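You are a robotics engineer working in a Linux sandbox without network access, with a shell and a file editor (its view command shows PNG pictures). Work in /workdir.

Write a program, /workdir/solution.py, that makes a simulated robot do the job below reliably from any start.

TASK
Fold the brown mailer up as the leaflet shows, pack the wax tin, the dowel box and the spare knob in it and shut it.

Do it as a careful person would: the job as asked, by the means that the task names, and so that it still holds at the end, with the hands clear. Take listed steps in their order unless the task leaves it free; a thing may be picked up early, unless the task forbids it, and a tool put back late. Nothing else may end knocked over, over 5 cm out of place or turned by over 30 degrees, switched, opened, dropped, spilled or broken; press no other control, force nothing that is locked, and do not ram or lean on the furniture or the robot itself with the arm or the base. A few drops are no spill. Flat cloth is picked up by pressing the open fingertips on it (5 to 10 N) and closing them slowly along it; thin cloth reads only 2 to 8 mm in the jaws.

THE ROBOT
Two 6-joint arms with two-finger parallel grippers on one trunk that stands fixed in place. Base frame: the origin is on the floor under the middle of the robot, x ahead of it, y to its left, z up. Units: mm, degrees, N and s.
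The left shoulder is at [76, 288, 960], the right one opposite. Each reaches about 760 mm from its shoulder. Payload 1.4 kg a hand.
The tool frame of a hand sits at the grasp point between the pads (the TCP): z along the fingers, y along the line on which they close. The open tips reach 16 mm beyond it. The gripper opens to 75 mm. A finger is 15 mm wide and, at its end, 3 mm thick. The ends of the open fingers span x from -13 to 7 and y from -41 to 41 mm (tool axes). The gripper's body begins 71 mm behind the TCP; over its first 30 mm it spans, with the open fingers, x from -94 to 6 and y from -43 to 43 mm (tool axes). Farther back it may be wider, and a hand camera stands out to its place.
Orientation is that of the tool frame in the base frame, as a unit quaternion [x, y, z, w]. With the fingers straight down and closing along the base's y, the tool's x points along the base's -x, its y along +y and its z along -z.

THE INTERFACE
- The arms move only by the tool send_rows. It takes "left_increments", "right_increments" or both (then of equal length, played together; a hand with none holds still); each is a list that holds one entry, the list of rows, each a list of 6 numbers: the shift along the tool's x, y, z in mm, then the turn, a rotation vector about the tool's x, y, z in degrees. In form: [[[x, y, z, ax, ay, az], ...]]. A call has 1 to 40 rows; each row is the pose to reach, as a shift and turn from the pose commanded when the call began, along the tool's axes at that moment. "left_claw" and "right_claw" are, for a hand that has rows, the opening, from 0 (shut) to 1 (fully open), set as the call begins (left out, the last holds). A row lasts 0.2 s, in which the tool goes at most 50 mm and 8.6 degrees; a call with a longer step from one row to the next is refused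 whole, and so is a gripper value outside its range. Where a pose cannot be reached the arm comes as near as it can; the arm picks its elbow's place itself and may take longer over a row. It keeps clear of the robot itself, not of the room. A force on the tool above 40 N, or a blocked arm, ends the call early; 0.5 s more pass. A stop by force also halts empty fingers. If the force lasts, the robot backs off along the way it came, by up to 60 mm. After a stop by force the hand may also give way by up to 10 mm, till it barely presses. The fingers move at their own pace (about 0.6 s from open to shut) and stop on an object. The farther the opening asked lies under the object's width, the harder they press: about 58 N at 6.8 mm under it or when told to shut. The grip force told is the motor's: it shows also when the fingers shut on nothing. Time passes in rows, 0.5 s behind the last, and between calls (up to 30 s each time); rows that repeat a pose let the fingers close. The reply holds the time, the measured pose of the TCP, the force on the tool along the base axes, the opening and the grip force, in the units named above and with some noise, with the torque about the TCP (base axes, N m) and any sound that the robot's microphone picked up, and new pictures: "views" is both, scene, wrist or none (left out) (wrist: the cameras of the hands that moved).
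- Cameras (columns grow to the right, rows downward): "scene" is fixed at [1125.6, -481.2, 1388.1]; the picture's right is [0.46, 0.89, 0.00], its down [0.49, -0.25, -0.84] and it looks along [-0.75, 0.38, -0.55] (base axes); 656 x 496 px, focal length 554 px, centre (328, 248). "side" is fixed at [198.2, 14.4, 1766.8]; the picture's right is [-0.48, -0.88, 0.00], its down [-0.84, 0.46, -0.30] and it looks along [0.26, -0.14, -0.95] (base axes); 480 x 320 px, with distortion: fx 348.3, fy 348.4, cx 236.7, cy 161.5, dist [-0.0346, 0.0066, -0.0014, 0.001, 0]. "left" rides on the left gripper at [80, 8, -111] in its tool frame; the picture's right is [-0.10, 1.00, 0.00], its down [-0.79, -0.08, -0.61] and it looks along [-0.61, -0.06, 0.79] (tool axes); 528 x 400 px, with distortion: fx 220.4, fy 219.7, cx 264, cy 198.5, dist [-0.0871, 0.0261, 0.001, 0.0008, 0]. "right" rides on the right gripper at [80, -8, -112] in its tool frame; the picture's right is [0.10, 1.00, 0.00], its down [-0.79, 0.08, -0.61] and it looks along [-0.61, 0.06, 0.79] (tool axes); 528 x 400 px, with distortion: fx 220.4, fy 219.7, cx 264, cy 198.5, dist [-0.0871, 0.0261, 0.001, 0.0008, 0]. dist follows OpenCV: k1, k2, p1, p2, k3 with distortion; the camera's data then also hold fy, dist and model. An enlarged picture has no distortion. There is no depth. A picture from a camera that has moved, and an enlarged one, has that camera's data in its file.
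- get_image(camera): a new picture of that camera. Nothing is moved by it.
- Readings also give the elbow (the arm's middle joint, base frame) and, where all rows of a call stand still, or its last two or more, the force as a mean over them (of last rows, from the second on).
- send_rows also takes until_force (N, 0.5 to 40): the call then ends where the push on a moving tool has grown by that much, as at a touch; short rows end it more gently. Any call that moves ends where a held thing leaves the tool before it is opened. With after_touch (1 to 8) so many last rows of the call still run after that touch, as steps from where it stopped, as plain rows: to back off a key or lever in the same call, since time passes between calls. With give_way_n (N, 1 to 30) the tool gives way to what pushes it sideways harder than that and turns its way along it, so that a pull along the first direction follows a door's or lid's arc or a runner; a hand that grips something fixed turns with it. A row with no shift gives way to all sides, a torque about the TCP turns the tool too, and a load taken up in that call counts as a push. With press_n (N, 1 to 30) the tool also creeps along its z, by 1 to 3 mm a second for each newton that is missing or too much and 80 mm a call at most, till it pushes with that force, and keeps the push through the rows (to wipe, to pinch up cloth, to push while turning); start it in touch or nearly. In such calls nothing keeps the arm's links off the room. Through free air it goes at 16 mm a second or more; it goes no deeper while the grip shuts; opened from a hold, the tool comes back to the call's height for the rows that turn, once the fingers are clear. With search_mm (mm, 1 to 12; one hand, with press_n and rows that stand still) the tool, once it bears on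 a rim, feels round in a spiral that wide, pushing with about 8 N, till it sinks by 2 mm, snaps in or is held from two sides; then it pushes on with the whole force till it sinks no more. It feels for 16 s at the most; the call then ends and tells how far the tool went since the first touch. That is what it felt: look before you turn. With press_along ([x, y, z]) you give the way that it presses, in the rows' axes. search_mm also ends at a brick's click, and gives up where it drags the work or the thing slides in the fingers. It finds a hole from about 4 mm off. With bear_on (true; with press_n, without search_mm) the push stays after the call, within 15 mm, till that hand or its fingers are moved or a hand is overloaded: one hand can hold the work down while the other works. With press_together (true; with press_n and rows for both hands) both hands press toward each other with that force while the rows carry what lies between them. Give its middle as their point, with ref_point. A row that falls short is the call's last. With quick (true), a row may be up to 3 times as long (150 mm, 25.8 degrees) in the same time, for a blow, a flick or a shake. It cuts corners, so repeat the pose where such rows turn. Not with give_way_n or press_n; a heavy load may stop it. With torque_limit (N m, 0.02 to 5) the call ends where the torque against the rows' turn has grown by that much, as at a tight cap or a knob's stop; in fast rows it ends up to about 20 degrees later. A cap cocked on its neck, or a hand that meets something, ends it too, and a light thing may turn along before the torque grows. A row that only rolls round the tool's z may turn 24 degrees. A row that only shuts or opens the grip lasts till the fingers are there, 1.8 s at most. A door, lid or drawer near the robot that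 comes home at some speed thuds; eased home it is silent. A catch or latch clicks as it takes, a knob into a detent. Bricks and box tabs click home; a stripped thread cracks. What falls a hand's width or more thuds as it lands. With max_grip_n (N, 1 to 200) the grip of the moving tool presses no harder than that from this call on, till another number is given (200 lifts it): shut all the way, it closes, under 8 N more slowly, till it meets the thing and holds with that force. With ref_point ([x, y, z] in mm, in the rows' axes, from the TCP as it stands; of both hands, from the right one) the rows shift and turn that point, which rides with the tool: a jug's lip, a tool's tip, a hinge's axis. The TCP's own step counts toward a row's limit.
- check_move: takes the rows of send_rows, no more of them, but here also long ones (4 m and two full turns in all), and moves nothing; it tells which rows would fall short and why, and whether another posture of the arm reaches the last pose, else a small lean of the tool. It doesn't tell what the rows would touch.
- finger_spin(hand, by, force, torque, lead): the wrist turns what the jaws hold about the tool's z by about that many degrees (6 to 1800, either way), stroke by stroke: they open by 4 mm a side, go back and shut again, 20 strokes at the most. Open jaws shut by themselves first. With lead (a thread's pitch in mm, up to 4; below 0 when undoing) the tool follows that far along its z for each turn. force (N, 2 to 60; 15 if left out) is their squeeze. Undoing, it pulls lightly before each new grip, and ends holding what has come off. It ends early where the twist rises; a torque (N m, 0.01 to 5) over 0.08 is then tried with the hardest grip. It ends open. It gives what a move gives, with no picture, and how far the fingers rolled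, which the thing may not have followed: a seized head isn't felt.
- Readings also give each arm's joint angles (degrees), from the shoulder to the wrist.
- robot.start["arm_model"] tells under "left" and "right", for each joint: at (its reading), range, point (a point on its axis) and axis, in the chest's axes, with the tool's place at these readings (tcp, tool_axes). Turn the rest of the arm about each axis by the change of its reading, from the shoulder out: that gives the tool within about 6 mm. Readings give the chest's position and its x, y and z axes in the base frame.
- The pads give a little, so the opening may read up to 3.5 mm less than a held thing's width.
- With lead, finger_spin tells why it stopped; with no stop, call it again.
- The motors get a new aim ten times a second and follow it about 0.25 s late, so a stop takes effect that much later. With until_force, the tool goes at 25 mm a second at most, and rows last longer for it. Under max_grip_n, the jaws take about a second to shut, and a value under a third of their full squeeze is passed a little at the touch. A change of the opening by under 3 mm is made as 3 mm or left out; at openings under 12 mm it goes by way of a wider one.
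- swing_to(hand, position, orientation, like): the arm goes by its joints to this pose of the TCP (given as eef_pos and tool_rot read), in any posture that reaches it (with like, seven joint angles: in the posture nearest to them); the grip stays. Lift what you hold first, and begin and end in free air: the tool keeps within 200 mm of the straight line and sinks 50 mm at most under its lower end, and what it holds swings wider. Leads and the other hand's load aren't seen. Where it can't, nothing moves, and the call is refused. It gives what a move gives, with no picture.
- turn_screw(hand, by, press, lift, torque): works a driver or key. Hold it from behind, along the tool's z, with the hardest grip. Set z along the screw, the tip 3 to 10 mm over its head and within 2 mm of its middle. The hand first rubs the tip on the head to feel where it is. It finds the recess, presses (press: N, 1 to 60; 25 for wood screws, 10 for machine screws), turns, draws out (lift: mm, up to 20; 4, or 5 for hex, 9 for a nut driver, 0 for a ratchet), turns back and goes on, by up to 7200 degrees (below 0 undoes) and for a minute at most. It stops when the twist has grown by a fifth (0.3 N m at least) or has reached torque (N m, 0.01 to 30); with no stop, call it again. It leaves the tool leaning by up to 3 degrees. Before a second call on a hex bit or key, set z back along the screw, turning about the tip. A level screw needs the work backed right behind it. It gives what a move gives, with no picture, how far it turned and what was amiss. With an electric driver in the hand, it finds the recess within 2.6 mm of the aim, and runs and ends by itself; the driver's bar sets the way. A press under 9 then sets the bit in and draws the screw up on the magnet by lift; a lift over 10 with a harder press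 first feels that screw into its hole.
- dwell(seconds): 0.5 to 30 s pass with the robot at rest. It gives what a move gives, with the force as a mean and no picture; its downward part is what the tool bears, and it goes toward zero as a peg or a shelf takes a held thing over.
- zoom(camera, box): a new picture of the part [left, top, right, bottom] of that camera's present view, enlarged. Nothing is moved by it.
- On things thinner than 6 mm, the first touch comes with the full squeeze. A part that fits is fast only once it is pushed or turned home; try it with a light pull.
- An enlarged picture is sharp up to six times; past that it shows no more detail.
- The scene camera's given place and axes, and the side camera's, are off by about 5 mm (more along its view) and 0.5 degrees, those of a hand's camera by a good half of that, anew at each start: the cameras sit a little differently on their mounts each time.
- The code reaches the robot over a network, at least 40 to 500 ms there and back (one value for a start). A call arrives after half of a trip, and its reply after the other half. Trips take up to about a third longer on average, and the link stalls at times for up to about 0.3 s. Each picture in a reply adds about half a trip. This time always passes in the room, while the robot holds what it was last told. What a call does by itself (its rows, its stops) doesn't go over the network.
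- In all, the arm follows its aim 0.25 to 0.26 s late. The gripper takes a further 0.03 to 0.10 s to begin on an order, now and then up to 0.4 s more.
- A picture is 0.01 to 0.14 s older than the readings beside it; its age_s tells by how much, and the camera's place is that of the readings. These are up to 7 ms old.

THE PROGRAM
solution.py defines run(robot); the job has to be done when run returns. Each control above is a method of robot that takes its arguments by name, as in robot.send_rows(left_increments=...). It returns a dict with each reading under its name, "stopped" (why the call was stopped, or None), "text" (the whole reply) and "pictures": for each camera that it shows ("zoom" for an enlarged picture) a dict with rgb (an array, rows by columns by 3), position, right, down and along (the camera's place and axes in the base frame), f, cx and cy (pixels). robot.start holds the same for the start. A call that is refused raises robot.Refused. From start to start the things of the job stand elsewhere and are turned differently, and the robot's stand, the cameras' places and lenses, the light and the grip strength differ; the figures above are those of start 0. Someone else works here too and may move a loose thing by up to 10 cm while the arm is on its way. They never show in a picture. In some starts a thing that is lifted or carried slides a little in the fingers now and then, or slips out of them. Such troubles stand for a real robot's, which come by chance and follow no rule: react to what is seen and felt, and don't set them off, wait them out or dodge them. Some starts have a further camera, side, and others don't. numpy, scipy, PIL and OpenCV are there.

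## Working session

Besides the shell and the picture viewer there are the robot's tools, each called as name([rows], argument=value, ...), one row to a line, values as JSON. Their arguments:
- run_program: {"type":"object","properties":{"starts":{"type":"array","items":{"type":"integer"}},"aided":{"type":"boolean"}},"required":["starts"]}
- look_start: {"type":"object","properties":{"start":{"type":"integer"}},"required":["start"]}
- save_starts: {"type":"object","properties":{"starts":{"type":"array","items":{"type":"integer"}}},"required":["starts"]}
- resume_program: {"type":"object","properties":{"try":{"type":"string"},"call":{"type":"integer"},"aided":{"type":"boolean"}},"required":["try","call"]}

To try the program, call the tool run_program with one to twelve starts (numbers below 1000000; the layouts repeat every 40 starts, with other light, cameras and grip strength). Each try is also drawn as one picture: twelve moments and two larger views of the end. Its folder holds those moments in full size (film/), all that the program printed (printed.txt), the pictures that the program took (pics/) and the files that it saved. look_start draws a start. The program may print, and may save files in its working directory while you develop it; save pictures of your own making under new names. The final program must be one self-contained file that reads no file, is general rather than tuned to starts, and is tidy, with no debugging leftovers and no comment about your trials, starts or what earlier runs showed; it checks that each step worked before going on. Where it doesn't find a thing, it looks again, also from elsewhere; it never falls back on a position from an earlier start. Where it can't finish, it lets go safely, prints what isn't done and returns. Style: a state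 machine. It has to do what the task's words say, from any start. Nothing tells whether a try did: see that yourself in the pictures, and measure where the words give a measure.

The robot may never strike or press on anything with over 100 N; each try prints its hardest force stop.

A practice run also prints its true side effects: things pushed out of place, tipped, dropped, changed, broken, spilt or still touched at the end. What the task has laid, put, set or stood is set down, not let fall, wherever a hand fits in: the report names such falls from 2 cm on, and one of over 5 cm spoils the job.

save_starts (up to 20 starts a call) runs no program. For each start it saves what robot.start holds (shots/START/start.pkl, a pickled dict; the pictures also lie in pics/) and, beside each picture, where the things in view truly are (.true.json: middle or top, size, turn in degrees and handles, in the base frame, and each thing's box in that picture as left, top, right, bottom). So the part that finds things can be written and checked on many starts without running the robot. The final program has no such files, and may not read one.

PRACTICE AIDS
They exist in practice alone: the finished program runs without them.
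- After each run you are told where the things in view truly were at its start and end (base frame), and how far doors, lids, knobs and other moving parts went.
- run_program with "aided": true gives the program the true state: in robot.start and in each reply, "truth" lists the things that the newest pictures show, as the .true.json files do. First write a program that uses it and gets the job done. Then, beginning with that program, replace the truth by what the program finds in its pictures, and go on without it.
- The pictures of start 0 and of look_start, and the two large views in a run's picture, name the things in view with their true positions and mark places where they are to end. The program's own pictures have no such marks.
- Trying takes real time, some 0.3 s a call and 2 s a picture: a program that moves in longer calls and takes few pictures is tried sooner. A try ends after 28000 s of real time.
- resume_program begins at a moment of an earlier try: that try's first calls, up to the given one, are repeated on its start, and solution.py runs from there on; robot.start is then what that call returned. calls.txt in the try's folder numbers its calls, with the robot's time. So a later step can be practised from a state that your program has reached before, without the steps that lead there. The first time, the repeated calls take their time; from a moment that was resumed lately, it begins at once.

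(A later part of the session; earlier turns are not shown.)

```bash
cd /workdir; ls; ls src dev runs | head -150
```

```text
dev
pics
runs
shots
solution.py
src
start0
dev:
aid.py
cal9.pkl
cal9b.pkl
cl.py
exp.py
flat.py
geo.py
kin.py
last.sh
lib0.py
lib1.py
m0.png
m1.py
m16.png
m2.py
m24.png
m3.py
m32.png
m4.py
m8.png
mk.py
mk.sh
mock.py
mont.py
old
ortho.py
st_ears.pkl
st_sides.pkl
st_walls.pkl
survey.py
t1.py
t2.py
t3.py
t4.py
t5.py
t6.py
t7.py
t8.py
t9.py
theta9.pkl
v.png
v2.png

runs:
003_start2
004_start35
005_start20
006_start20
007_start20
008_start12
009_start3
010_start20
011_start3
012_start3
013_start3
014_start9
015_start9
016_start9
017_start9
018_start9
019_start9
020_start9
021_start9
022_start9
023_start9
024_start9
025_start9
026_start9
027_start9
028_start9
029_start9
030_start9
031_start9
032_start9
033_start9
034_start9
035_start9
036_start9
037_start9
038_start9
039_start9
040_start9

src:
10_rig.py
30_steps.py
```

```bash
cd /workdir; cat src/10_rig.py; cat src/30_steps.py
```

```text
"""Folds a roll-end mailer from its flat blank, packs three things in it and shuts it.

Lengths are in mm, angles in degrees and forces in N. The mailer's own frame has its
origin under the middle of the base, y toward the lid and z up.
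"""
from collections import namedtuple

import cv2
import numpy as np
from scipy.spatial.transform import Rotation

X, Y, Z = np.eye(3)
RAD = np.pi / 180
LEFT, RIGHT = HANDS = ('left', 'right')
OTHER = {LEFT: RIGHT, RIGHT: LEFT}
OUTWARD = {LEFT: 1, RIGHT: -1}


class Trouble(Exception):
    """A step did not come out as it should."""


# ------------------------------------------------------------------ geometry

def vec(*parts):
    return np.array(parts, float)


def unit(v):
    return np.asarray(v, float) / np.linalg.norm(v)


def sin(degrees):
    return np.sin(degrees * RAD)


def cos(degrees):
    return np.cos(degrees * RAD)


def wrap(degrees):
    return (degrees + 180) % 360 - 180


def skew(v):
    return np.array([[0, -v[2], v[1]], [v[2], 0, -v[0]], [-v[1], v[0], 0]], float)


def spin(rotation_vector):
    """The matrix of a rotation vector given in degrees."""
    return cv2.Rodrigues(np.asarray(rotation_vector, float) * RAD)[0]


def turn_of(matrix):
    return Rotation.from_matrix(matrix).as_rotvec(degrees=True)


def upright(camera):
    """The hand with its fingers down and its camera toward that bearing."""
    return spin(camera * Z) @ np.diag([1., -1, -1])


def blend(a, b, share):
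    return a[0] + (b[0] - a[0]) * share, a[1] @ spin(turn_of(a[1].T @ b[1]) * share)


class Place:
    """A frame that lies on the table."""

    def __init__(self, x, y, yaw, z=740.):
        self.origin, self.yaw, self.axes = vec(x, y, z), yaw, spin(yaw * Z)

    def at(self, x, y, z=0.):
        return self.origin + self.axes @ vec(x, y, z)

    def along(self, x, y, z=0.):
        return self.axes @ vec(x, y, z)

    def local(self, points):
        return (points - self.origin) @ self.axes

    def hand(self, lean_x, lean_y, camera):
        """A hand that leans toward x, then toward y, with its camera toward that bearing."""
        return self.axes @ spin(-lean_y * X) @ spin(lean_x * Y) @ upright(camera)


# ------------------------------------------------------------------ the arms

TIP = vec(0, 0, 16)
OPEN = 75.
JOINTS = [0, 1, 3, 4, 5, 6]
STIFFNESS = vec(450, 400, 400, 11, 11, 11)  # N m per radian
ERRORS = 24  # joint zeros, arm mount, sag by joint, camera mount; six of each

# Where a point of the hand is to be, and the force that the hand is to meet there.
Aim = namedtuple('Aim', 'at axes force point', defaults=(np.zeros(3), TIP))


class Arm:
    """One arm's kinematics, and how far the real arm lies from what its motors read."""

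    def __init__(self, model, chest):
        self.home = vec(*model['at'])[JOINTS] * RAD
        self.limits = np.array(model['range'])[JOINTS] * RAD
        self.pivots = np.array(model['point'])[JOINTS] + chest
        self.shafts = np.array([unit(model['axis'][k]) for k in JOINTS])
        self.skews = [skew(shaft) for shaft in self.shafts]
        self.tcp = vec(*model['tcp']) + chest
        self.tool = Rotation.from_matrix(np.array(model['tool_axes']).T).as_matrix()
        self.errors = np.zeros(ERRORS)

    def forward(self, q):
        axes, shift = np.eye(3), np.zeros(3)
        pivots, shafts = np.zeros((2, 6, 3))
        for k, (angle, cross) in enumerate(zip(q - self.home, self.skews)):
            pivots[k], shafts[k] = axes @ self.pivots[k] + shift, axes @ self.shafts[k]
            axes = axes + axes @ (np.sin(angle) * cross + (1 - np.cos(angle)) * cross @ cross)
            shift = pivots[k] - axes @ self.pivots[k]
        tcp = axes @ self.tcp + shift
        return tcp, axes @ self.tool, np.vstack([np.cross(shafts, tcp - pivots).T, shafts.T]), pivots

    def inverse(self, tcp, axes, q=None):
        """The joint angles for a pose, and the degrees that are left to the nearest limit."""
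        if q is None:
            wrist = tcp + axes @ vec(-44, 0, -166) - self.pivots[0]
            bearing = np.arctan2(wrist[1], wrist[0]) / RAD
            roll = wrap(np.arctan2(axes[1, 0], axes[0, 0]) / RAD - bearing - 180)
            q = vec(bearing * self.shafts[0, 2], 30, 90, 55, 90, roll * self.shafts[5, 2]) * RAD
        for _ in range(40):
            now, now_axes, jacobian, _ = self.forward(q)
            miss = np.r_[tcp - now, 200 * RAD * turn_of(axes @ now_axes.T)]
            if np.abs(miss).max() < .02:
                return q, min((q - self.limits[:, 0]).min(), (self.limits[:, 1] - q).min()) / RAD
            jacobian[3:] *= 200
            change = np.linalg.solve(jacobian.T @ jacobian + 4 * np.eye(6), jacobian.T @ miss)
            q = q + change * min(1, .5 / np.abs(change).max())
        return q, -99.

    def sensitivity(self, q):
        """How the TCP shifts and turns with each of the arm's own errors."""
        tcp, axes, jacobian, pivots = self.forward(q)
        joints = np.vstack([jacobian[:3] * RAD, jacobian[3:]])
        mount = np.eye(6)
        mount[:3, 3:] = -skew(tcp - self.pivots[0]) * RAD
        weight = tcp + axes @ vec(-30, 0, -110)
        load = (jacobian[3:].T * np.cross(weight - pivots, -Z)).sum(1) / 100
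        return np.hstack([joints, mount, joints * load])

    def error(self, q):
        error = self.sensitivity(q) @ self.errors[:18]
        return error[:3], spin(error[3:])

    def command(self, tcp, axes, force, moment, q):
        """The pose to ask for, so that the hand truly comes to this one against that load."""
        q, _ = self.inverse(tcp, axes, q)
        shift, twist = self.error(q)
        tcp, axes = tcp - shift, twist.T @ axes
        q, margin = self.inverse(tcp, axes, q)
        if margin < 0:
            raise Trouble(f'a hand cannot reach {tcp.round()}')
        if force.any():
            give = self.forward(q)[2].T @ np.r_[force, moment] / 1000 / STIFFNESS
            tcp, axes = self.forward(q - give)[:2]
        return tcp, axes, q


class Rig:
    """The robot, moved and read in true poses."""

    def __init__(self, robot):
        self.robot, self.reading = robot, robot.start
        chest = vec(*robot.start['chest position'])
        self.arms = {hand: Arm(robot.start['arm_model'][hand], chest) for hand in HANDS}
        self.sent, self.goal = {}, {}
        for hand in HANDS:
            self.settle(hand)

    def call(self, control, **arguments):
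        reply = getattr(self.robot, control)(**arguments)
        if 'left_eef_pos' in reply:
            self.reading = reply
        return reply

    def joints(self, hand):
        return vec(*self.reading[hand + '_joint angles'])[JOINTS] * RAD

    def width(self, hand):
        return self.reading[hand + '_gripper_width']

    def force(self, hand):
        return vec(*self.reading[hand + '_force'])

    def read_pose(self, hand):
        return (vec(*self.reading[hand + '_eef_pos']),
                Rotation.from_quat(self.reading[hand + '_tool_rot']).as_matrix())

    def pose(self, hand):
        tcp, axes = self.read_pose(hand)
        shift, twist = self.arms[hand].error(self.joints(hand))
        return tcp + shift, twist @ axes

    def here(self, hand, point=TIP):
        tcp, axes = self.pose(hand)
        return Aim(tcp + axes @ point, axes, point=point)

    def settle(self, hand):
        """Takes the measured pose as the commanded one, as the robot does after a stop."""
        self.sent[hand], self.goal[hand] = self.read_pose(hand), self.here(hand)

    def reaches(self, hand, aims):
        """The least margin to a joint's limit over these aims."""
        q, least = None, 180
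        for aim in aims:
            q, margin = self.arms[hand].inverse(aim.at - aim.axes @ aim.point, aim.axes, q)
            least = min(least, margin)
        return least

    def swing(self, hand, aim, width=None):
        """Goes to the aim through free air, by the joints."""
        arm, none = self.arms[hand], np.zeros(3)
        tcp, axes, q = arm.command(aim.at - aim.axes @ aim.point, aim.axes, none, none, None)
        start, q0 = self.here(hand, aim.point).at, self.joints(hand)
        way = []
        for share in np.linspace(0, 1, 11)[1:]:
            way.append(Aim(start + (aim.at - start) * share, arm.forward(q0 + (q - q0) * share)[1], point=aim.point))
        self.go(hand, *way[:-1], aim, width=width, step=45, turn=8)

    def move(self, ways, widths={}, step=30, turn=6, hold=0, **options):
        """Leads each hand through its aims, both in step, and sets the jaws as it begins."""
        legs = max(map(len, ways.values()))
        ways = {hand: [self.goal[hand]] + way + way[-1:] * (legs - len(way)) for hand, way in ways.items()}
        rows = {hand: [self.sent[hand]] for hand in ways}
        q = {hand: self.joints(hand) for hand in ways}
        for leg in range(legs):
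            ends, count = {}, 1
            for hand, way in ways.items():
                a, b = way[leg:leg + 2]
                start = a.at + a.axes @ (b.point - a.point)
                ends[hand] = (start, a.axes), (b.at, b.axes)
                count = max(count, np.linalg.norm(b.at - start) / step,
                            np.linalg.norm(turn_of(a.axes.T @ b.axes)) / turn)
            for share in np.linspace(0, 1, int(np.ceil(count)) + 1)[1:]:
                poses = {}
                for hand, way in ways.items():
                    a, b = way[leg:leg + 2]
                    at, axes = blend(*ends[hand], share)
                    force, lever = a.force + (b.force - a.force) * share, axes @ b.point
                    *poses[hand], q[hand] = self.arms[hand].command(
                        at - lever, axes, force, np.cross(lever, force), q[hand])
                self.append_rows(rows, poses)
        for hand, way in ways.items():
            self.goal[hand] = way[-1]
            rows[hand] = rows[hand][1:] + rows[hand][-1:] * hold
        options.update({hand + '_claw': float(np.clip(width / OPEN, 0, 1)) for hand, width in widths.items()})
        self.play(rows, options)

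    @staticmethod
    def append_rows(rows, poses):
        """Adds a pose for each hand, in as many rows as the longest step takes."""
        last = {hand: rows[hand][-1] for hand in poses}
        count = max(max(np.linalg.norm(pose[0] - last[hand][0]) / 48,
                        np.linalg.norm(turn_of(last[hand][1].T @ pose[1])) / 8.3) for hand, pose in poses.items())
        for share in np.linspace(0, 1, int(count) + 2)[1:]:
            for hand, pose in poses.items():
                rows[hand].append(blend(last[hand], pose, share))

    def play(self, rows, options):
        for first in range(0, max(map(len, rows.values())), 40):
            for hand, poses in rows.items():
                tcp, axes = self.sent[hand]
                options[hand + '_increments'] = [[np.r_[(at - tcp) @ axes, turn_of(axes.T @ to)].tolist()
                                                  for at, to in poses[first:first + 40]]]
                self.sent[hand] = poses[first:first + 40][-1]
            reply = self.call('send_rows', **options)
            short = 'out of reach' in reply['text'] or 'passed its limit' in reply['text']
            if short or reply['stopped']:
                for hand in rows:
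                    self.settle(hand)
                raise Trouble('a move fell short' if short else f'a move was stopped ({reply["stopped"]})')

    def go(self, hand, *aims, width=None, **options):
        self.move({hand: list(aims) or [self.goal[hand]]}, {} if width is None else {hand: width}, **options)

    def grip(self, hand, width, force=200, hold=3):
        self.go(hand, width=width, hold=hold, max_grip_n=force)

    def dwell(self, seconds):
        self.call('dwell', seconds=seconds)

    def shift(self, hand, by, **options):
        self.go(hand, self.goal[hand]._replace(at=self.goal[hand].at + by, force=np.zeros(3)), **options)

    def park(self, hand):
        self.swing(hand, Aim(vec(260, 470 * OUTWARD[hand], 930), upright(180)))


# ------------------------------------------------------------------ folding

PRY_X = 30  # where along the front wall the first fold is made
HUB = (0, 46)  # the middle of the flat blank
SPOTS = [(side * x, y) for side in (1, -1) for x, y in (
    (180, 28), (180, -28), (124, 0), (115, 80), (115, -80), (55, -82), (60, 82), (105, 178), (45, 242), (60, 150),
    (60, 0))]
SETTING = 8  # seconds for which a crease is held, to take its set
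GRIP_DEPTH = 28  # how far from its crease the fingertips hold the front wall


def side_of(box, hand):
    """The sign of the mailer's x on this hand's side of the robot."""
    return 1 if box.axes[1, 0] * OUTWARD[hand] > 0 else -1


def bearing(side, degrees):
    """A bearing that is given for the mailer's +x side, mirrored to this side."""
    return degrees if side > 0 else 180 - degrees


def on_front(box, x, angle, side, lean=0, crease=(-56, .8), force=np.zeros(3), depth=GRIP_DEPTH):
    """The hand in the plane of the front wall, when that stands at this angle."""
    return Aim(box.at(x, crease[0] - depth * cos(angle), crease[1] + depth * sin(angle)),
               box.hand(side * lean, angle - 90, bearing(side, 0)), force)


def back_off(rig, hand, by, width=None):
    """Draws the fingers back along their own line."""
    rig.shift(hand, -by * rig.goal[hand].axes[:, 2], width=width)


def take_front(rig, hand, box, x, angle, lean=0):
    """Pinches the front wall from above, sets it upright and tells how high it is held."""
    side = side_of(box, hand)
    for slant in (angle, (angle + 90) / 2, 90):
        astride = on_front(box, x, angle, side, lean, depth=GRIP_DEPTH + 2)
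        astride = astride._replace(axes=on_front(box, x, slant, side, lean).axes)
        above = astride._replace(at=astride.at - 65 * astride.axes[:, 2])
        if rig.reaches(hand, [above, astride]) > 6 and (above.at - 180 * above.axes[:, 2])[0] > 190:
            break
    rig.swing(hand, above._replace(at=above.at + 15 * Z), 55)
    rig.go(hand, above, astride)
    rig.grip(hand, 0)
    rig.go(hand, on_front(box, x, 90, side, lean), on_front(box, x, 90, side, lean, force=8 * Z), hold=1)
    depth = box.local(rig.here(hand).at)[2] - .8
    rig.goal[hand] = on_front(box, x, 90, side, lean, depth=depth)
    return depth


def let_go(rig, hand, width=25):
    rig.go(hand, rig.goal[hand]._replace(force=np.zeros(3)), width=width, hold=2)
    back_off(rig, hand, 60)


def press_down(rig, hand, at, axes, width, force=14):
    rig.swing(hand, Aim(at + 90 * Z, axes), width)
    rig.go(hand, Aim(at + 8 * Z, axes), Aim(at, axes), Aim(at, axes, force * Z))


def lift_off(rig, hand, height=90):
    rig.go(hand, rig.goal[hand]._replace(force=np.zeros(3)),
           rig.goal[hand]._replace(at=rig.goal[hand].at + height * Z, force=np.zeros(3)))


def drag(rig, places, spots, press=10):
    """Slides the flat blank through these places under a fingertip of each hand."""
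    ways = {}
    for hand, spot in spots.items():
        points = [place.at(*spot, 1.6) for place in places]
        axes = upright(125 * OUTWARD[hand])
        steps = np.diff(points, axis=0)
        ways[hand] = [Aim(point, axes, press * (Z - .55 * step / max(np.linalg.norm(step), 2)))
                      for point, step in zip(points[1:], steps)] + [Aim(points[-1], axes, press * Z)]
        press_down(rig, hand, points[0], axes, 0, press)
    rig.move(ways, step=15)
    rig.move({hand: [way[-1]._replace(force=np.zeros(3)), Aim(way[-1].at + 90 * Z, way[-1].axes)]
              for hand, way in ways.items()})
    for hand in HANDS:
        rig.park(hand)


def plan_drag(rig, box, goal, edge):
    """The longest slide toward the goal for which both hands find a spot on the blank."""
    turn = wrap(goal.yaw - box.yaw)
    for share in (1, .7, .5, .35, .2):
        swept = turn * share
        if abs(swept) > 70:
            continue
        hub = goal.at(*HUB)
        if abs(turn) > 30:
            hub[0] = min(hub[0], edge + 110)
        first = box.at(*HUB)
        places = between(box, placed(HUB, first + (hub - first) * min(1, 1.5 * share), box.yaw + 1.1 * swept), HUB)
        tracks = np.array([[place.at(*spot) for place in places[::max(1, len(places) // 3)] + places[-1:]]
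                           for spot in SPOTS])
        free = {hand: [k for k, track in enumerate(tracks) if track[:, 0].min() > max(edge + 18, 205)
                       and (track[:, 1] * OUTWARD[hand]).min() > -160
                       and rig.reaches(hand, [Aim(at, upright(125 * OUTWARD[hand])) for at in track]) > 12]
                for hand in HANDS}
        pairs = [(np.linalg.norm(tracks[a, 0] - tracks[b, 0]), a, b) for a in free[LEFT] for b in free[RIGHT]
                 if (tracks[a, :, 1] - tracks[b, :, 1]).min() > 150]
        if pairs and max(pairs)[0] > 250:
            return places, {LEFT: SPOTS[max(pairs)[1]], RIGHT: SPOTS[max(pairs)[2]]}
    raise Trouble('the hands find no hold on the blank')


def between(start, end, spot=(0, 0)):
    """Places from start to end, over which that spot of the mailer goes straight."""
    turn, first, last = wrap(end.yaw - start.yaw), start.at(*spot), end.at(*spot)
    count = 2 + int(max(abs(turn) / 6, np.linalg.norm(last - first) / 15))
    return [placed(spot, first + (last - first) * share, start.yaw + turn * share)
            for share in np.linspace(0, 1, count)]


def placed(spot, at, yaw):
    """The place that has this spot of the mailer at that point."""
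    return Place(*(at[:2] - (spin(yaw * Z) @ vec(*spot, 0))[:2]), yaw)


def pry_front(rig, hand, box):
    """Clamps the flat front wall between its crease and its edge and levers the edge up."""
    side = side_of(box, hand)
    tilted = lambda lean: box.hand(0, lean, bearing(side, 0))
    press_down(rig, hand, box.at(side * PRY_X, -74, .8), tilted(-2), OPEN, 24)
    rig.grip(hand, 0, force=14, hold=5)
    inner = vec(0, -side * rig.width(hand) / 2, 16)
    pivot = rig.here(hand, inner).at * vec(1, 1, 0) + box.at(0, 0, 1.6) * Z
    for lean in (0, 10, 17, 24, 31, 40):
        rig.go(hand, Aim(pivot, tilted(lean), 28 * Z, inner), turn=4)
        if rig.width(hand) < 40:
            break
    rig.go(hand, Aim(pivot + 12 * Z, tilted(lean), point=inner), width=OPEN)
    rig.go(hand, Aim(box.at(side * PRY_X, -80, 60), tilted(0)))


def push_front_up(rig, hand, box):
    """One finger holds the base down while the other pushes the half raised wall over."""
    side = side_of(box, hand)
    tilted = lambda lean: box.hand(0, lean, bearing(side, 0))
    press_down(rig, hand, box.at(side * PRY_X, -74, .8), tilted(0), OPEN, 21)
    rig.grip(hand, 0, force=7, hold=5)
    inner = vec(0, -side * rig.width(hand) / 2, 16)
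    pivot = rig.here(hand, inner).at * vec(1, 1, 0) + box.at(0, 0, 1.6) * Z
    rig.go(hand, *[Aim(pivot, tilted(lean), 24 * Z, inner) for lean in (2, 25)], turn=4)
    rig.go(hand, Aim(pivot, tilted(38), 24 * Z, inner), max_grip_n=16, width=0, turn=4, hold=4)
    tip = rig.here(hand).at
    rig.go(hand, Aim(tip + 3 * Z, tilted(38)), Aim(tip + 3 * Z, tilted(0)))
    rig.go(hand, Aim(tip + box.along(0, -6, 20), tilted(0)), width=45)
    lift_off(rig, hand, 50)


def fold_back(rig, hand, box, depth):
    """Tips the base, by the held front wall, over the back wall and down again."""
    side, helper = side_of(box, hand), OTHER[hand]

    def tipped(base, wall, press=0., spring=0., away=0.):
        crease = 56 - away - 112 * cos(min(base, 130)), .8 + 112 * sin(base)
        return on_front(box, side * PRY_X, wall, side, crease=crease, depth=depth,
                        force=box.axes @ spin(-base * X) @ vec(0, -press, -spring))

    press_down(rig, helper, box.at(-side * 72, 94, 1.6), box.hand(-side * 38, 25, bearing(-side, 0)), 0, 14)
    rig.go(hand, tipped(15, 90, 0, 1), tipped(30, 90, 0, 1), tipped(45, 90, 1, 2), tipped(60, 90, 3, 2),
           tipped(75, 90, 5, 2), tipped(90, 93, 8, 2), tipped(103, 100, 10, 2))
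    for _ in range(2):
        depth -= (rig.here(hand).at - rig.goal[hand].at) @ rig.goal[hand].axes[:, 2]
        rig.go(hand, tipped(107, 102, 11, 2))
    pin = rig.goal[helper]._replace(force=np.zeros(3))
    rig.go(helper, *[pin._replace(at=pin.at + box.along(-side * out, back, up))
                     for out, back, up in ((0, 0, 0), (10, 5, 20), (130, 30, 60), (250, 30, 120))])
    rig.go(hand, tipped(117, 112, 10, 2), tipped(127, 120, 6, 2), tipped(138, 125, 4, 2), tipped(150, 128, 2, 2))
    rig.dwell(SETTING)
    rig.go(hand, *[tipped(base, wall, away=away) for base, wall, away in (
        (135, 125, 0), (120, 120, 10), (105, 112, 25), (90, 105, 45), (70, 105, 45), (50, 105, 45), (35, 105, 30),
        (18, 105, 12), (0, 110, 0), (0, 90, 0))])


def carry(rig, hand, box, to):
    """Slides the mailer by the held front wall to another place."""
    aim = rig.goal[hand]
    at, axes = box.local(aim.at), box.axes.T @ aim.axes
    rig.go(hand, *[Aim(place.at(*at), place.axes @ axes) for place in between(box, to)[1:]])
    return to


def pin_side(rig, hand, box):
    """Holds the flat side panel on this hand's side down."""
    side = side_of(box, hand)
    press_down(rig, hand, box.at(side * 168, -3, 1.6), box.hand(side * 22, 0, bearing(side, 0)), OPEN, 18)


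def crease_front(rig, hand, box, angle):
    """Pushes the front wall well over, so that it springs back to upright."""
    side = side_of(box, hand)

    def outside(wall, gap=4, reach=42):
        return Aim(box.at(0, -56 - reach * cos(wall) - gap * sin(wall), reach * sin(wall) - gap * cos(wall)),
                   box.hand(side * 18, np.interp(wall, (50, 110), (-28, -5)), bearing(side, 0)))

    way = [outside(wall)._replace(force=np.interp(wall, (80, 150), (0, 5)) * box.along(0, -1, .8))
           for wall in np.linspace(angle, 150, 10)]
    before = way[0]._replace(at=way[0].at + box.along(0, -32))
    rig.swing(hand, before._replace(at=before.at + 70 * Z), 0)
    rig.go(hand, before, *way)
    rig.dwell(SETTING)
    rig.go(hand, outside(130), outside(110), outside(90), outside(75), outside(75)._replace(at=outside(75).at + 70 * Z))


def raise_lid(rig, hand, box, angle):
    """Pushes the lid forward by its wing, so that the back wall settles upright."""
    side = side_of(box, hand)
    behind = lambda lid, x=104: Aim(box.at(side * x, 60 + 128 * cos(lid), 128 * sin(lid)),
                                    box.hand(side * 50, 0, bearing(side, -90)))
    rig.swing(hand, behind(angle - 14, 190), 0)
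    rig.go(hand, *[behind(lid) for lid in np.linspace(angle - 14, 108, 5)])
    rig.go(hand, behind(90), behind(75), behind(75, 190))


def fold_ears(rig, hand, box, walls):
    """Pushes the two ears on this hand's side round."""
    side = side_of(box, hand)

    def behind_ear(end, angle, pose, reach=38, gap=5):
        wall = walls[end]
        hinge = vec(side * 93.4, end * (56 + 14 * cos(wall)), 14 * sin(wall))
        inward = vec(0, -end * sin(wall), cos(wall))
        along = side * cos(angle) * X + sin(angle) * inward
        behind = side * sin(angle) * X - cos(angle) * inward
        at = (hinge + reach * along + gap * behind) * vec(1, 1, 0) + 14 * Z
        return Aim(box.at(*at), box.hand(side * pose[0], pose[1], bearing(side, pose[2])))

    poses = {1: [(-35, (50, 2, -90)), (0, (48, -5, -90)), (30, (38, -22, -95)), (60, (22, -35, -90)), (90, (12, -38, -85))],
             -1: [(-35, (36, -12, 0)), (60, (38, -5, 0)), (155, (30, 8, 0))]}
    for end, keys in poses.items():
        pose_at = lambda angle: [np.interp(angle, [key[0] for key in keys], [key[1][k] for key in keys]) for k in range(3)]
        way = [behind_ear(end, angle, pose_at(angle)) for angle in range(-35, 146, 10)]
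        beside = way[0].at + box.along(side * 45, 0)
        rig.swing(hand, way[0]._replace(at=beside + 80 * Z))
        rig.go(hand, way[0]._replace(at=beside), *way, width=0, hold=1)
        rig.go(hand, *way[-2:-8:-1], way[-7]._replace(at=way[-7].at + box.along(side * 70, -20, 90)))


def roll_side(rig, hand, box, front):
    """Raises the side panel on this hand's side, rolls it over the ears and pinches it home."""
    side, helper = side_of(box, hand), OTHER[hand]
    take_front(rig, helper, box, -side * 50, front, lean=15)
    level = rig.goal[helper]
    edge, roll = box.at(-side * 95.7, 0), spin(box.along(0, -side * 24))
    rig.go(helper, level, Aim(edge + roll @ (level.at - edge), roll @ level.axes))

    def inner_tip(x, z, outward, forward, gap=30):
        return Aim(box.at(side * x, -5, z), box.hand(side * outward, -forward, bearing(side, -90)),
                   point=vec(0, side * gap / 2, 16))

    rig.swing(hand, inner_tip(235, 110, 62, 0, 0), 0)
    rig.go(hand, inner_tip(225, 50, 65, 0, 0), inner_tip(152, 44, 65, 0, 0))
    rig.move({hand: [inner_tip(134, 42, 60, 0, 0)], helper: [level]})
    rig.go(helper, level._replace(force=10 * Z))
    rig.go(hand, inner_tip(122, 48, 50, 5, 0), inner_tip(112, 56, 40, 15, 0))
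    rig.go(hand, inner_tip(108, 64, 35, 18), inner_tip(101, 76, 30, 22), width=30)
    rig.go(hand, inner_tip(87, 78, 27, 25), inner_tip(76, 70, 25, 25), inner_tip(71, 57, 22, 25), step=12)
    rig.go(hand, inner_tip(70, 42, 10, 25), step=12)
    rig.go(hand, inner_tip(71, 20, 0, 25), step=12)
    rig.go(hand, inner_tip(93, 16, 0, 25, 0), width=0, step=4, hold=4)
    let_go(rig, hand, 30)
    let_go(rig, helper)
```

```bash
cd /workdir; cat dev/aid.py; cat dev/exp.py; cat dev/mk.sh; cat dev/mk.py; cat dev/m1.py; cat dev/m4.py; cat dev/last.sh
```

```text
# ================= dev overlay
import sys, pickle, os
np.set_printoptions(precision=1, suppress=True, linewidth=220)
MOCK = 'mujoco' in sys.modules
LOG = sys.stdout if MOCK else open('log.txt', 'w')
def log(*a): print(*a, file=LOG, flush=True)
SHORT = lambda n: ''.join(w[0] for w in n.split()) if ' ' in n else n
class Dev:
    n = 0; truth = {}; saved = {}; quiet = False; extra = {}; side = True; said = {}
_call, _play = Rig.call, Rig.play
def take(r):
    for t in r.get('truth') or []: Dev.truth[t['name'].replace('brown mailer ', '')] = dict(t, n=Dev.n)
def call(s, control, **k):
    r = _call(s, control, **k); Dev.n += 1; take(r)
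    if control == 'send_rows':
        x = [l for l in r['text'].split('\n') if l and not l.startswith(('left_', 'right_', 'chest', 'clock', 'left joints', 'right joints', 'stops so', 'stopped'))]
        if x or r['stopped']: log('   text', r['stopped'] or '', *x)
    save(s); return r
def save(s):
    if MOCK: return
    Dev.saved[Dev.n] = pickle.dumps((s.sent, {h: tuple(g) for h, g in s.goal.items()}, {k: v for k, v in s.reading.items() if k not in ('pictures', 'text', 'truth')}, Dev.truth, {h: a.errors for h, a in s.arms.items()}, Dev.extra))
    with open('state.pkl', 'ab') as f: pickle.dump((Dev.n, Dev.saved[Dev.n]), f)
def state(full=False):
    m = Dev.truth.get('brown mailer'); out = '%d,%d,%d,%d' % (*m['centre'], m['yaw']) if m else ''
    for n, t in Dev.truth.items():
        if 'now' in t and (abs(t['now']-Dev.said.get(n, 0)) > 1.5 or full and abs(t['now']) > 1.5):
            out += ' %s%s%.0f' % (SHORT(n), '=' if t['n'] == Dev.n else '~', t['now']); Dev.said[n] = t['now']
    return out
def play(s, rows, o):
    f = sys._getframe(1); last = ''
    while f.f_code.co_name in ('pl', 'move', 'go', 'grip', 'shift', 'swing', 'park', 'press_down', 'lift_off', 'back_off', 'let_go', 'take_front'): last = f.f_code.co_name; f = f.f_back
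    tag = '%s.%s' % (f.f_code.co_name[:10], last)
    try: _play(s, rows, o)
    finally:
        if not MOCK and Dev.side and last not in ('swing', 'park'): s.call('get_image', camera=Dev.side if isinstance(Dev.side, str) else 'side')
        if not Dev.quiet and last not in ('swing', 'park'):
            log(Dev.n, tag, *['%s w%.0f e%s F%s' % (h[0], s.width(h), (s.here(h, s.goal[h].point).at-s.goal[h].at).round().astype(int), s.force(h).round().astype(int)) for h in rows], state())
            if MOCK: s.robot.snap('%d %s' % (Dev.n, tag))
Rig.call, Rig.play = call, play
def true_box(): m = Dev.truth['brown mailer']; return Place(*m['centre'][:2], m['yaw'])
def hinge(n): return Dev.truth[n]['now']
def peek(rig, *cams):
    for c in cams or ('side', 'scene'): rig.call('get_image', camera=c)
    log(Dev.n, 'LOOK', state(True)); return true_box()
def zoom(rig, P, w, cam='scene'):
    if MOCK: return
    p = rig.call('get_image', camera=cam)['pictures'][cam]; d = P-p['position']; z = d@p['along']; H, W = p['rgb'].shape[:2]
    u = p['f']*d@p['right']/z+p['cx']; v = p['f']*d@p['down']/z+p['cy']; h = w*p['f']/z/2
    rig.call('zoom', camera=cam, box=[int(max(0, u-h)), int(max(0, v-.75*h)), int(min(W, u+h)), int(min(H, v+.75*h))])
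def begin(robot, start=None):
    take(robot.start); rig = Rig(robot)
    if start is not None:
        for h, e in pickle.load(open(f'/workdir/dev/theta{start}.pkl', 'rb')).items(): rig.arms[h].errors = e
    return rig
def resume(robot, run, n):
    with open(f'/workdir/runs/{run}/state.pkl', 'rb') as f:
        while True:
            try: k, b = pickle.load(f)
            except EOFError: break
            if k == n: got = b
    sent, goal, reading, Dev.truth, errors, Dev.extra = pickle.loads(got); Dev.n = n
    if 'left_eef_pos' not in robot.start: robot.start.update(reading)
    robot.start['arm_model'] = pickle.load(open('/workdir/shots/%d/start.pkl' % (int(run.split('start')[1]) % 40), 'rb'))['arm_model']
    rig = Rig(robot); take(robot.start); rig.sent, rig.goal = sent, {h: Aim(*g) for h, g in goal.items()}
    for h in errors: rig.arms[h].errors = errors[h]
    return rig
def guard(f):
    def g(robot):
        try: f(robot)
        except Exception as e:
            import traceback; log(''.join('%s:%d ' % (t.name, t.lineno) for t in traceback.extract_tb(e.__traceback__)), repr(e))
    return g
def run(robot):
    rig=resume(robot,'038_start9',150); box=true_box(); Dev.quiet=True; Dev.side=False
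    def ear():
        for c in ('side','left','scene','right'):
            rig.call('get_image',camera=c)
            t=Dev.truth.get('right front ear')
            if t and t['n']==Dev.n: return t['now']
        return np.nan
    def on(a,z=36): return Aim(box.at(93.4+37*cos(a),-56+37*sin(a),z),box.hand(0,0,a))
    r=0
    for to,wait in ((100,30),(100,30),(100,30),(100,60),(120,30),(145,0),(145,30),(145,30),(-20,30),(90,0)):
        rig.swing(LEFT,on(r,90),30); rig.go(LEFT,on(r)); rig.grip(LEFT,0)
        rig.go(LEFT,*[on(a) for a in np.linspace(r,to,12)],hold=1)
        for k in range(wait//30): rig.call('dwell',seconds=30)
        got=ear()
        rig.go(LEFT,width=OPEN,hold=3); rig.go(LEFT,on(to,95)); r=ear()
        log('to',to,wait,'got',got,'rest',r)
        if np.isnan(r): break
    rig.park(LEFT); log(rig.reading['clock']); let_go(rig,RIGHT,60); peek(rig); rig.call('dwell',seconds=30); peek(rig)
cd /workdir; (cat src/*.py dev/aid.py dev/exp.py; echo "run=guard(run)") > solution.py; mkdir -p dev/old; cp dev/exp.py dev/old/exp_$(ls -d runs/* | sort -V | tail -1 | cut -c6-8)_next.py
"""from mk import * : mock + sources + overlay; stage(name, f) runs f from the saved previous stage"""
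import sys,glob,pickle; sys.path.insert(0,'/workdir/dev')
from mock import Mock
exec(compile(''.join(open(f).read() for f in sorted(glob.glob('/workdir/src/*.py'))+['/workdir/dev/aid.py']),'all','exec'))
def keep(rig,name): pickle.dump((rig.robot.state(),rig.sent,{h:tuple(g) for h,g in rig.goal.items()}),open(f'/workdir/dev/st_{name}.pkl','wb'))
def load(name,**k):
    robot=Mock(**k); b,sent,goal=pickle.load(open(f'/workdir/dev/st_{name}.pkl','rb')); robot.restore(b); rig=begin(robot); rig.sent=sent; rig.goal={h:Aim(*g) for h,g in goal.items()}; state(); return rig
class Dry(Rig):
    """collects aims only"""
    def __init__(s):
        st=pickle.load(open('/workdir/shots/9/start.pkl','rb')); s.arms={h:Arm(st['arm_model'][h],vec(0,0,960)) for h in HANDS}; s.goal={}; s.aims={h:[] for h in HANDS}
    def move(s,ways,widths={},**k):
        for h,w in ways.items(): s.aims[h]+=w; s.goal[h]=w[-1]
    def swing(s,h,a,w=0): s.move({h:[a]})
    def park(s,h): pass
    def width(s,h): return 60
    def here(s,h,point=TIP): g=s.goal[h]; return Aim(g.at+g.axes@(point-g.point),g.axes,point=point)
def margins(f,box):
    d=Dry(); f(d,box); out=[]
    for h in HANDS:
        m=[(d.reaches(h,[a]),i) for i,a in enumerate(d.aims[h])] or [(99,0)]; out.append('%3.0f@%-2d'%min(m))
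    return ' '.join(out)
from mk import *
robot=Mock((400,110,100),edge=160,bend={'front wall':65}); rig=begin(robot); box=true_box(); Dev.quiet=True
try:
    depth=take_front(rig,LEFT,box,30,65); box=carry(rig,LEFT,box,Place(420,110,100))
    fold_back(rig,LEFT,box,depth); peek(rig); rig.park(RIGHT); Dev.quiet=False
    box=carry(rig,LEFT,box,Place(365,170,-105)); let_go(rig,LEFT,50); rig.park(LEFT); box=peek(rig)
    take_front(rig,LEFT,box,-30,hinge('front wall')); box=carry(rig,LEFT,box,Place(370,0,-90)); let_go(rig,LEFT,50); box=peek(rig)
    pin_side(rig,RIGHT,box); crease_front(rig,LEFT,box,hinge('front wall')); raise_lid(rig,LEFT,box,hinge('back wall')); box=peek(rig); keep(rig,'walls')
    Dev.quiet=True
    fold_ears(rig,LEFT,box,{-1:hinge('front wall'),1:hinge('back wall')}); lift_off(rig,RIGHT); box=peek(rig); pin_side(rig,LEFT,box)
    fold_ears(rig,RIGHT,box,{-1:hinge('front wall'),1:hinge('back wall')}); lift_off(rig,LEFT); box=peek(rig); keep(rig,'ears')
finally: robot.show(((60,20),),4,frames=robot.film[-8:])
from mk import *
rig=load('ears',edge=160); robot=rig.robot
try:
    for h in HANDS[:1]:
        box=peek(rig); roll_side(rig,h,box,hinge('front wall'))
    peek(rig); keep(rig,'sides')
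finally: robot.show(((0,20),),4,frames=robot.film[5:17],scale=.8,W=380,H=290)
#!/bin/bash
cd /workdir; d=$(ls -d runs/* | sort -V | tail -1); echo $d; cat $d/log.txt; python3 dev/mont.py  dev/v.png ${1:-3} ${2:-0.7} $(ls $d/pics/*${3:-zoom}.png 2>/dev/null| grep -v /000) 2>/dev/null
```

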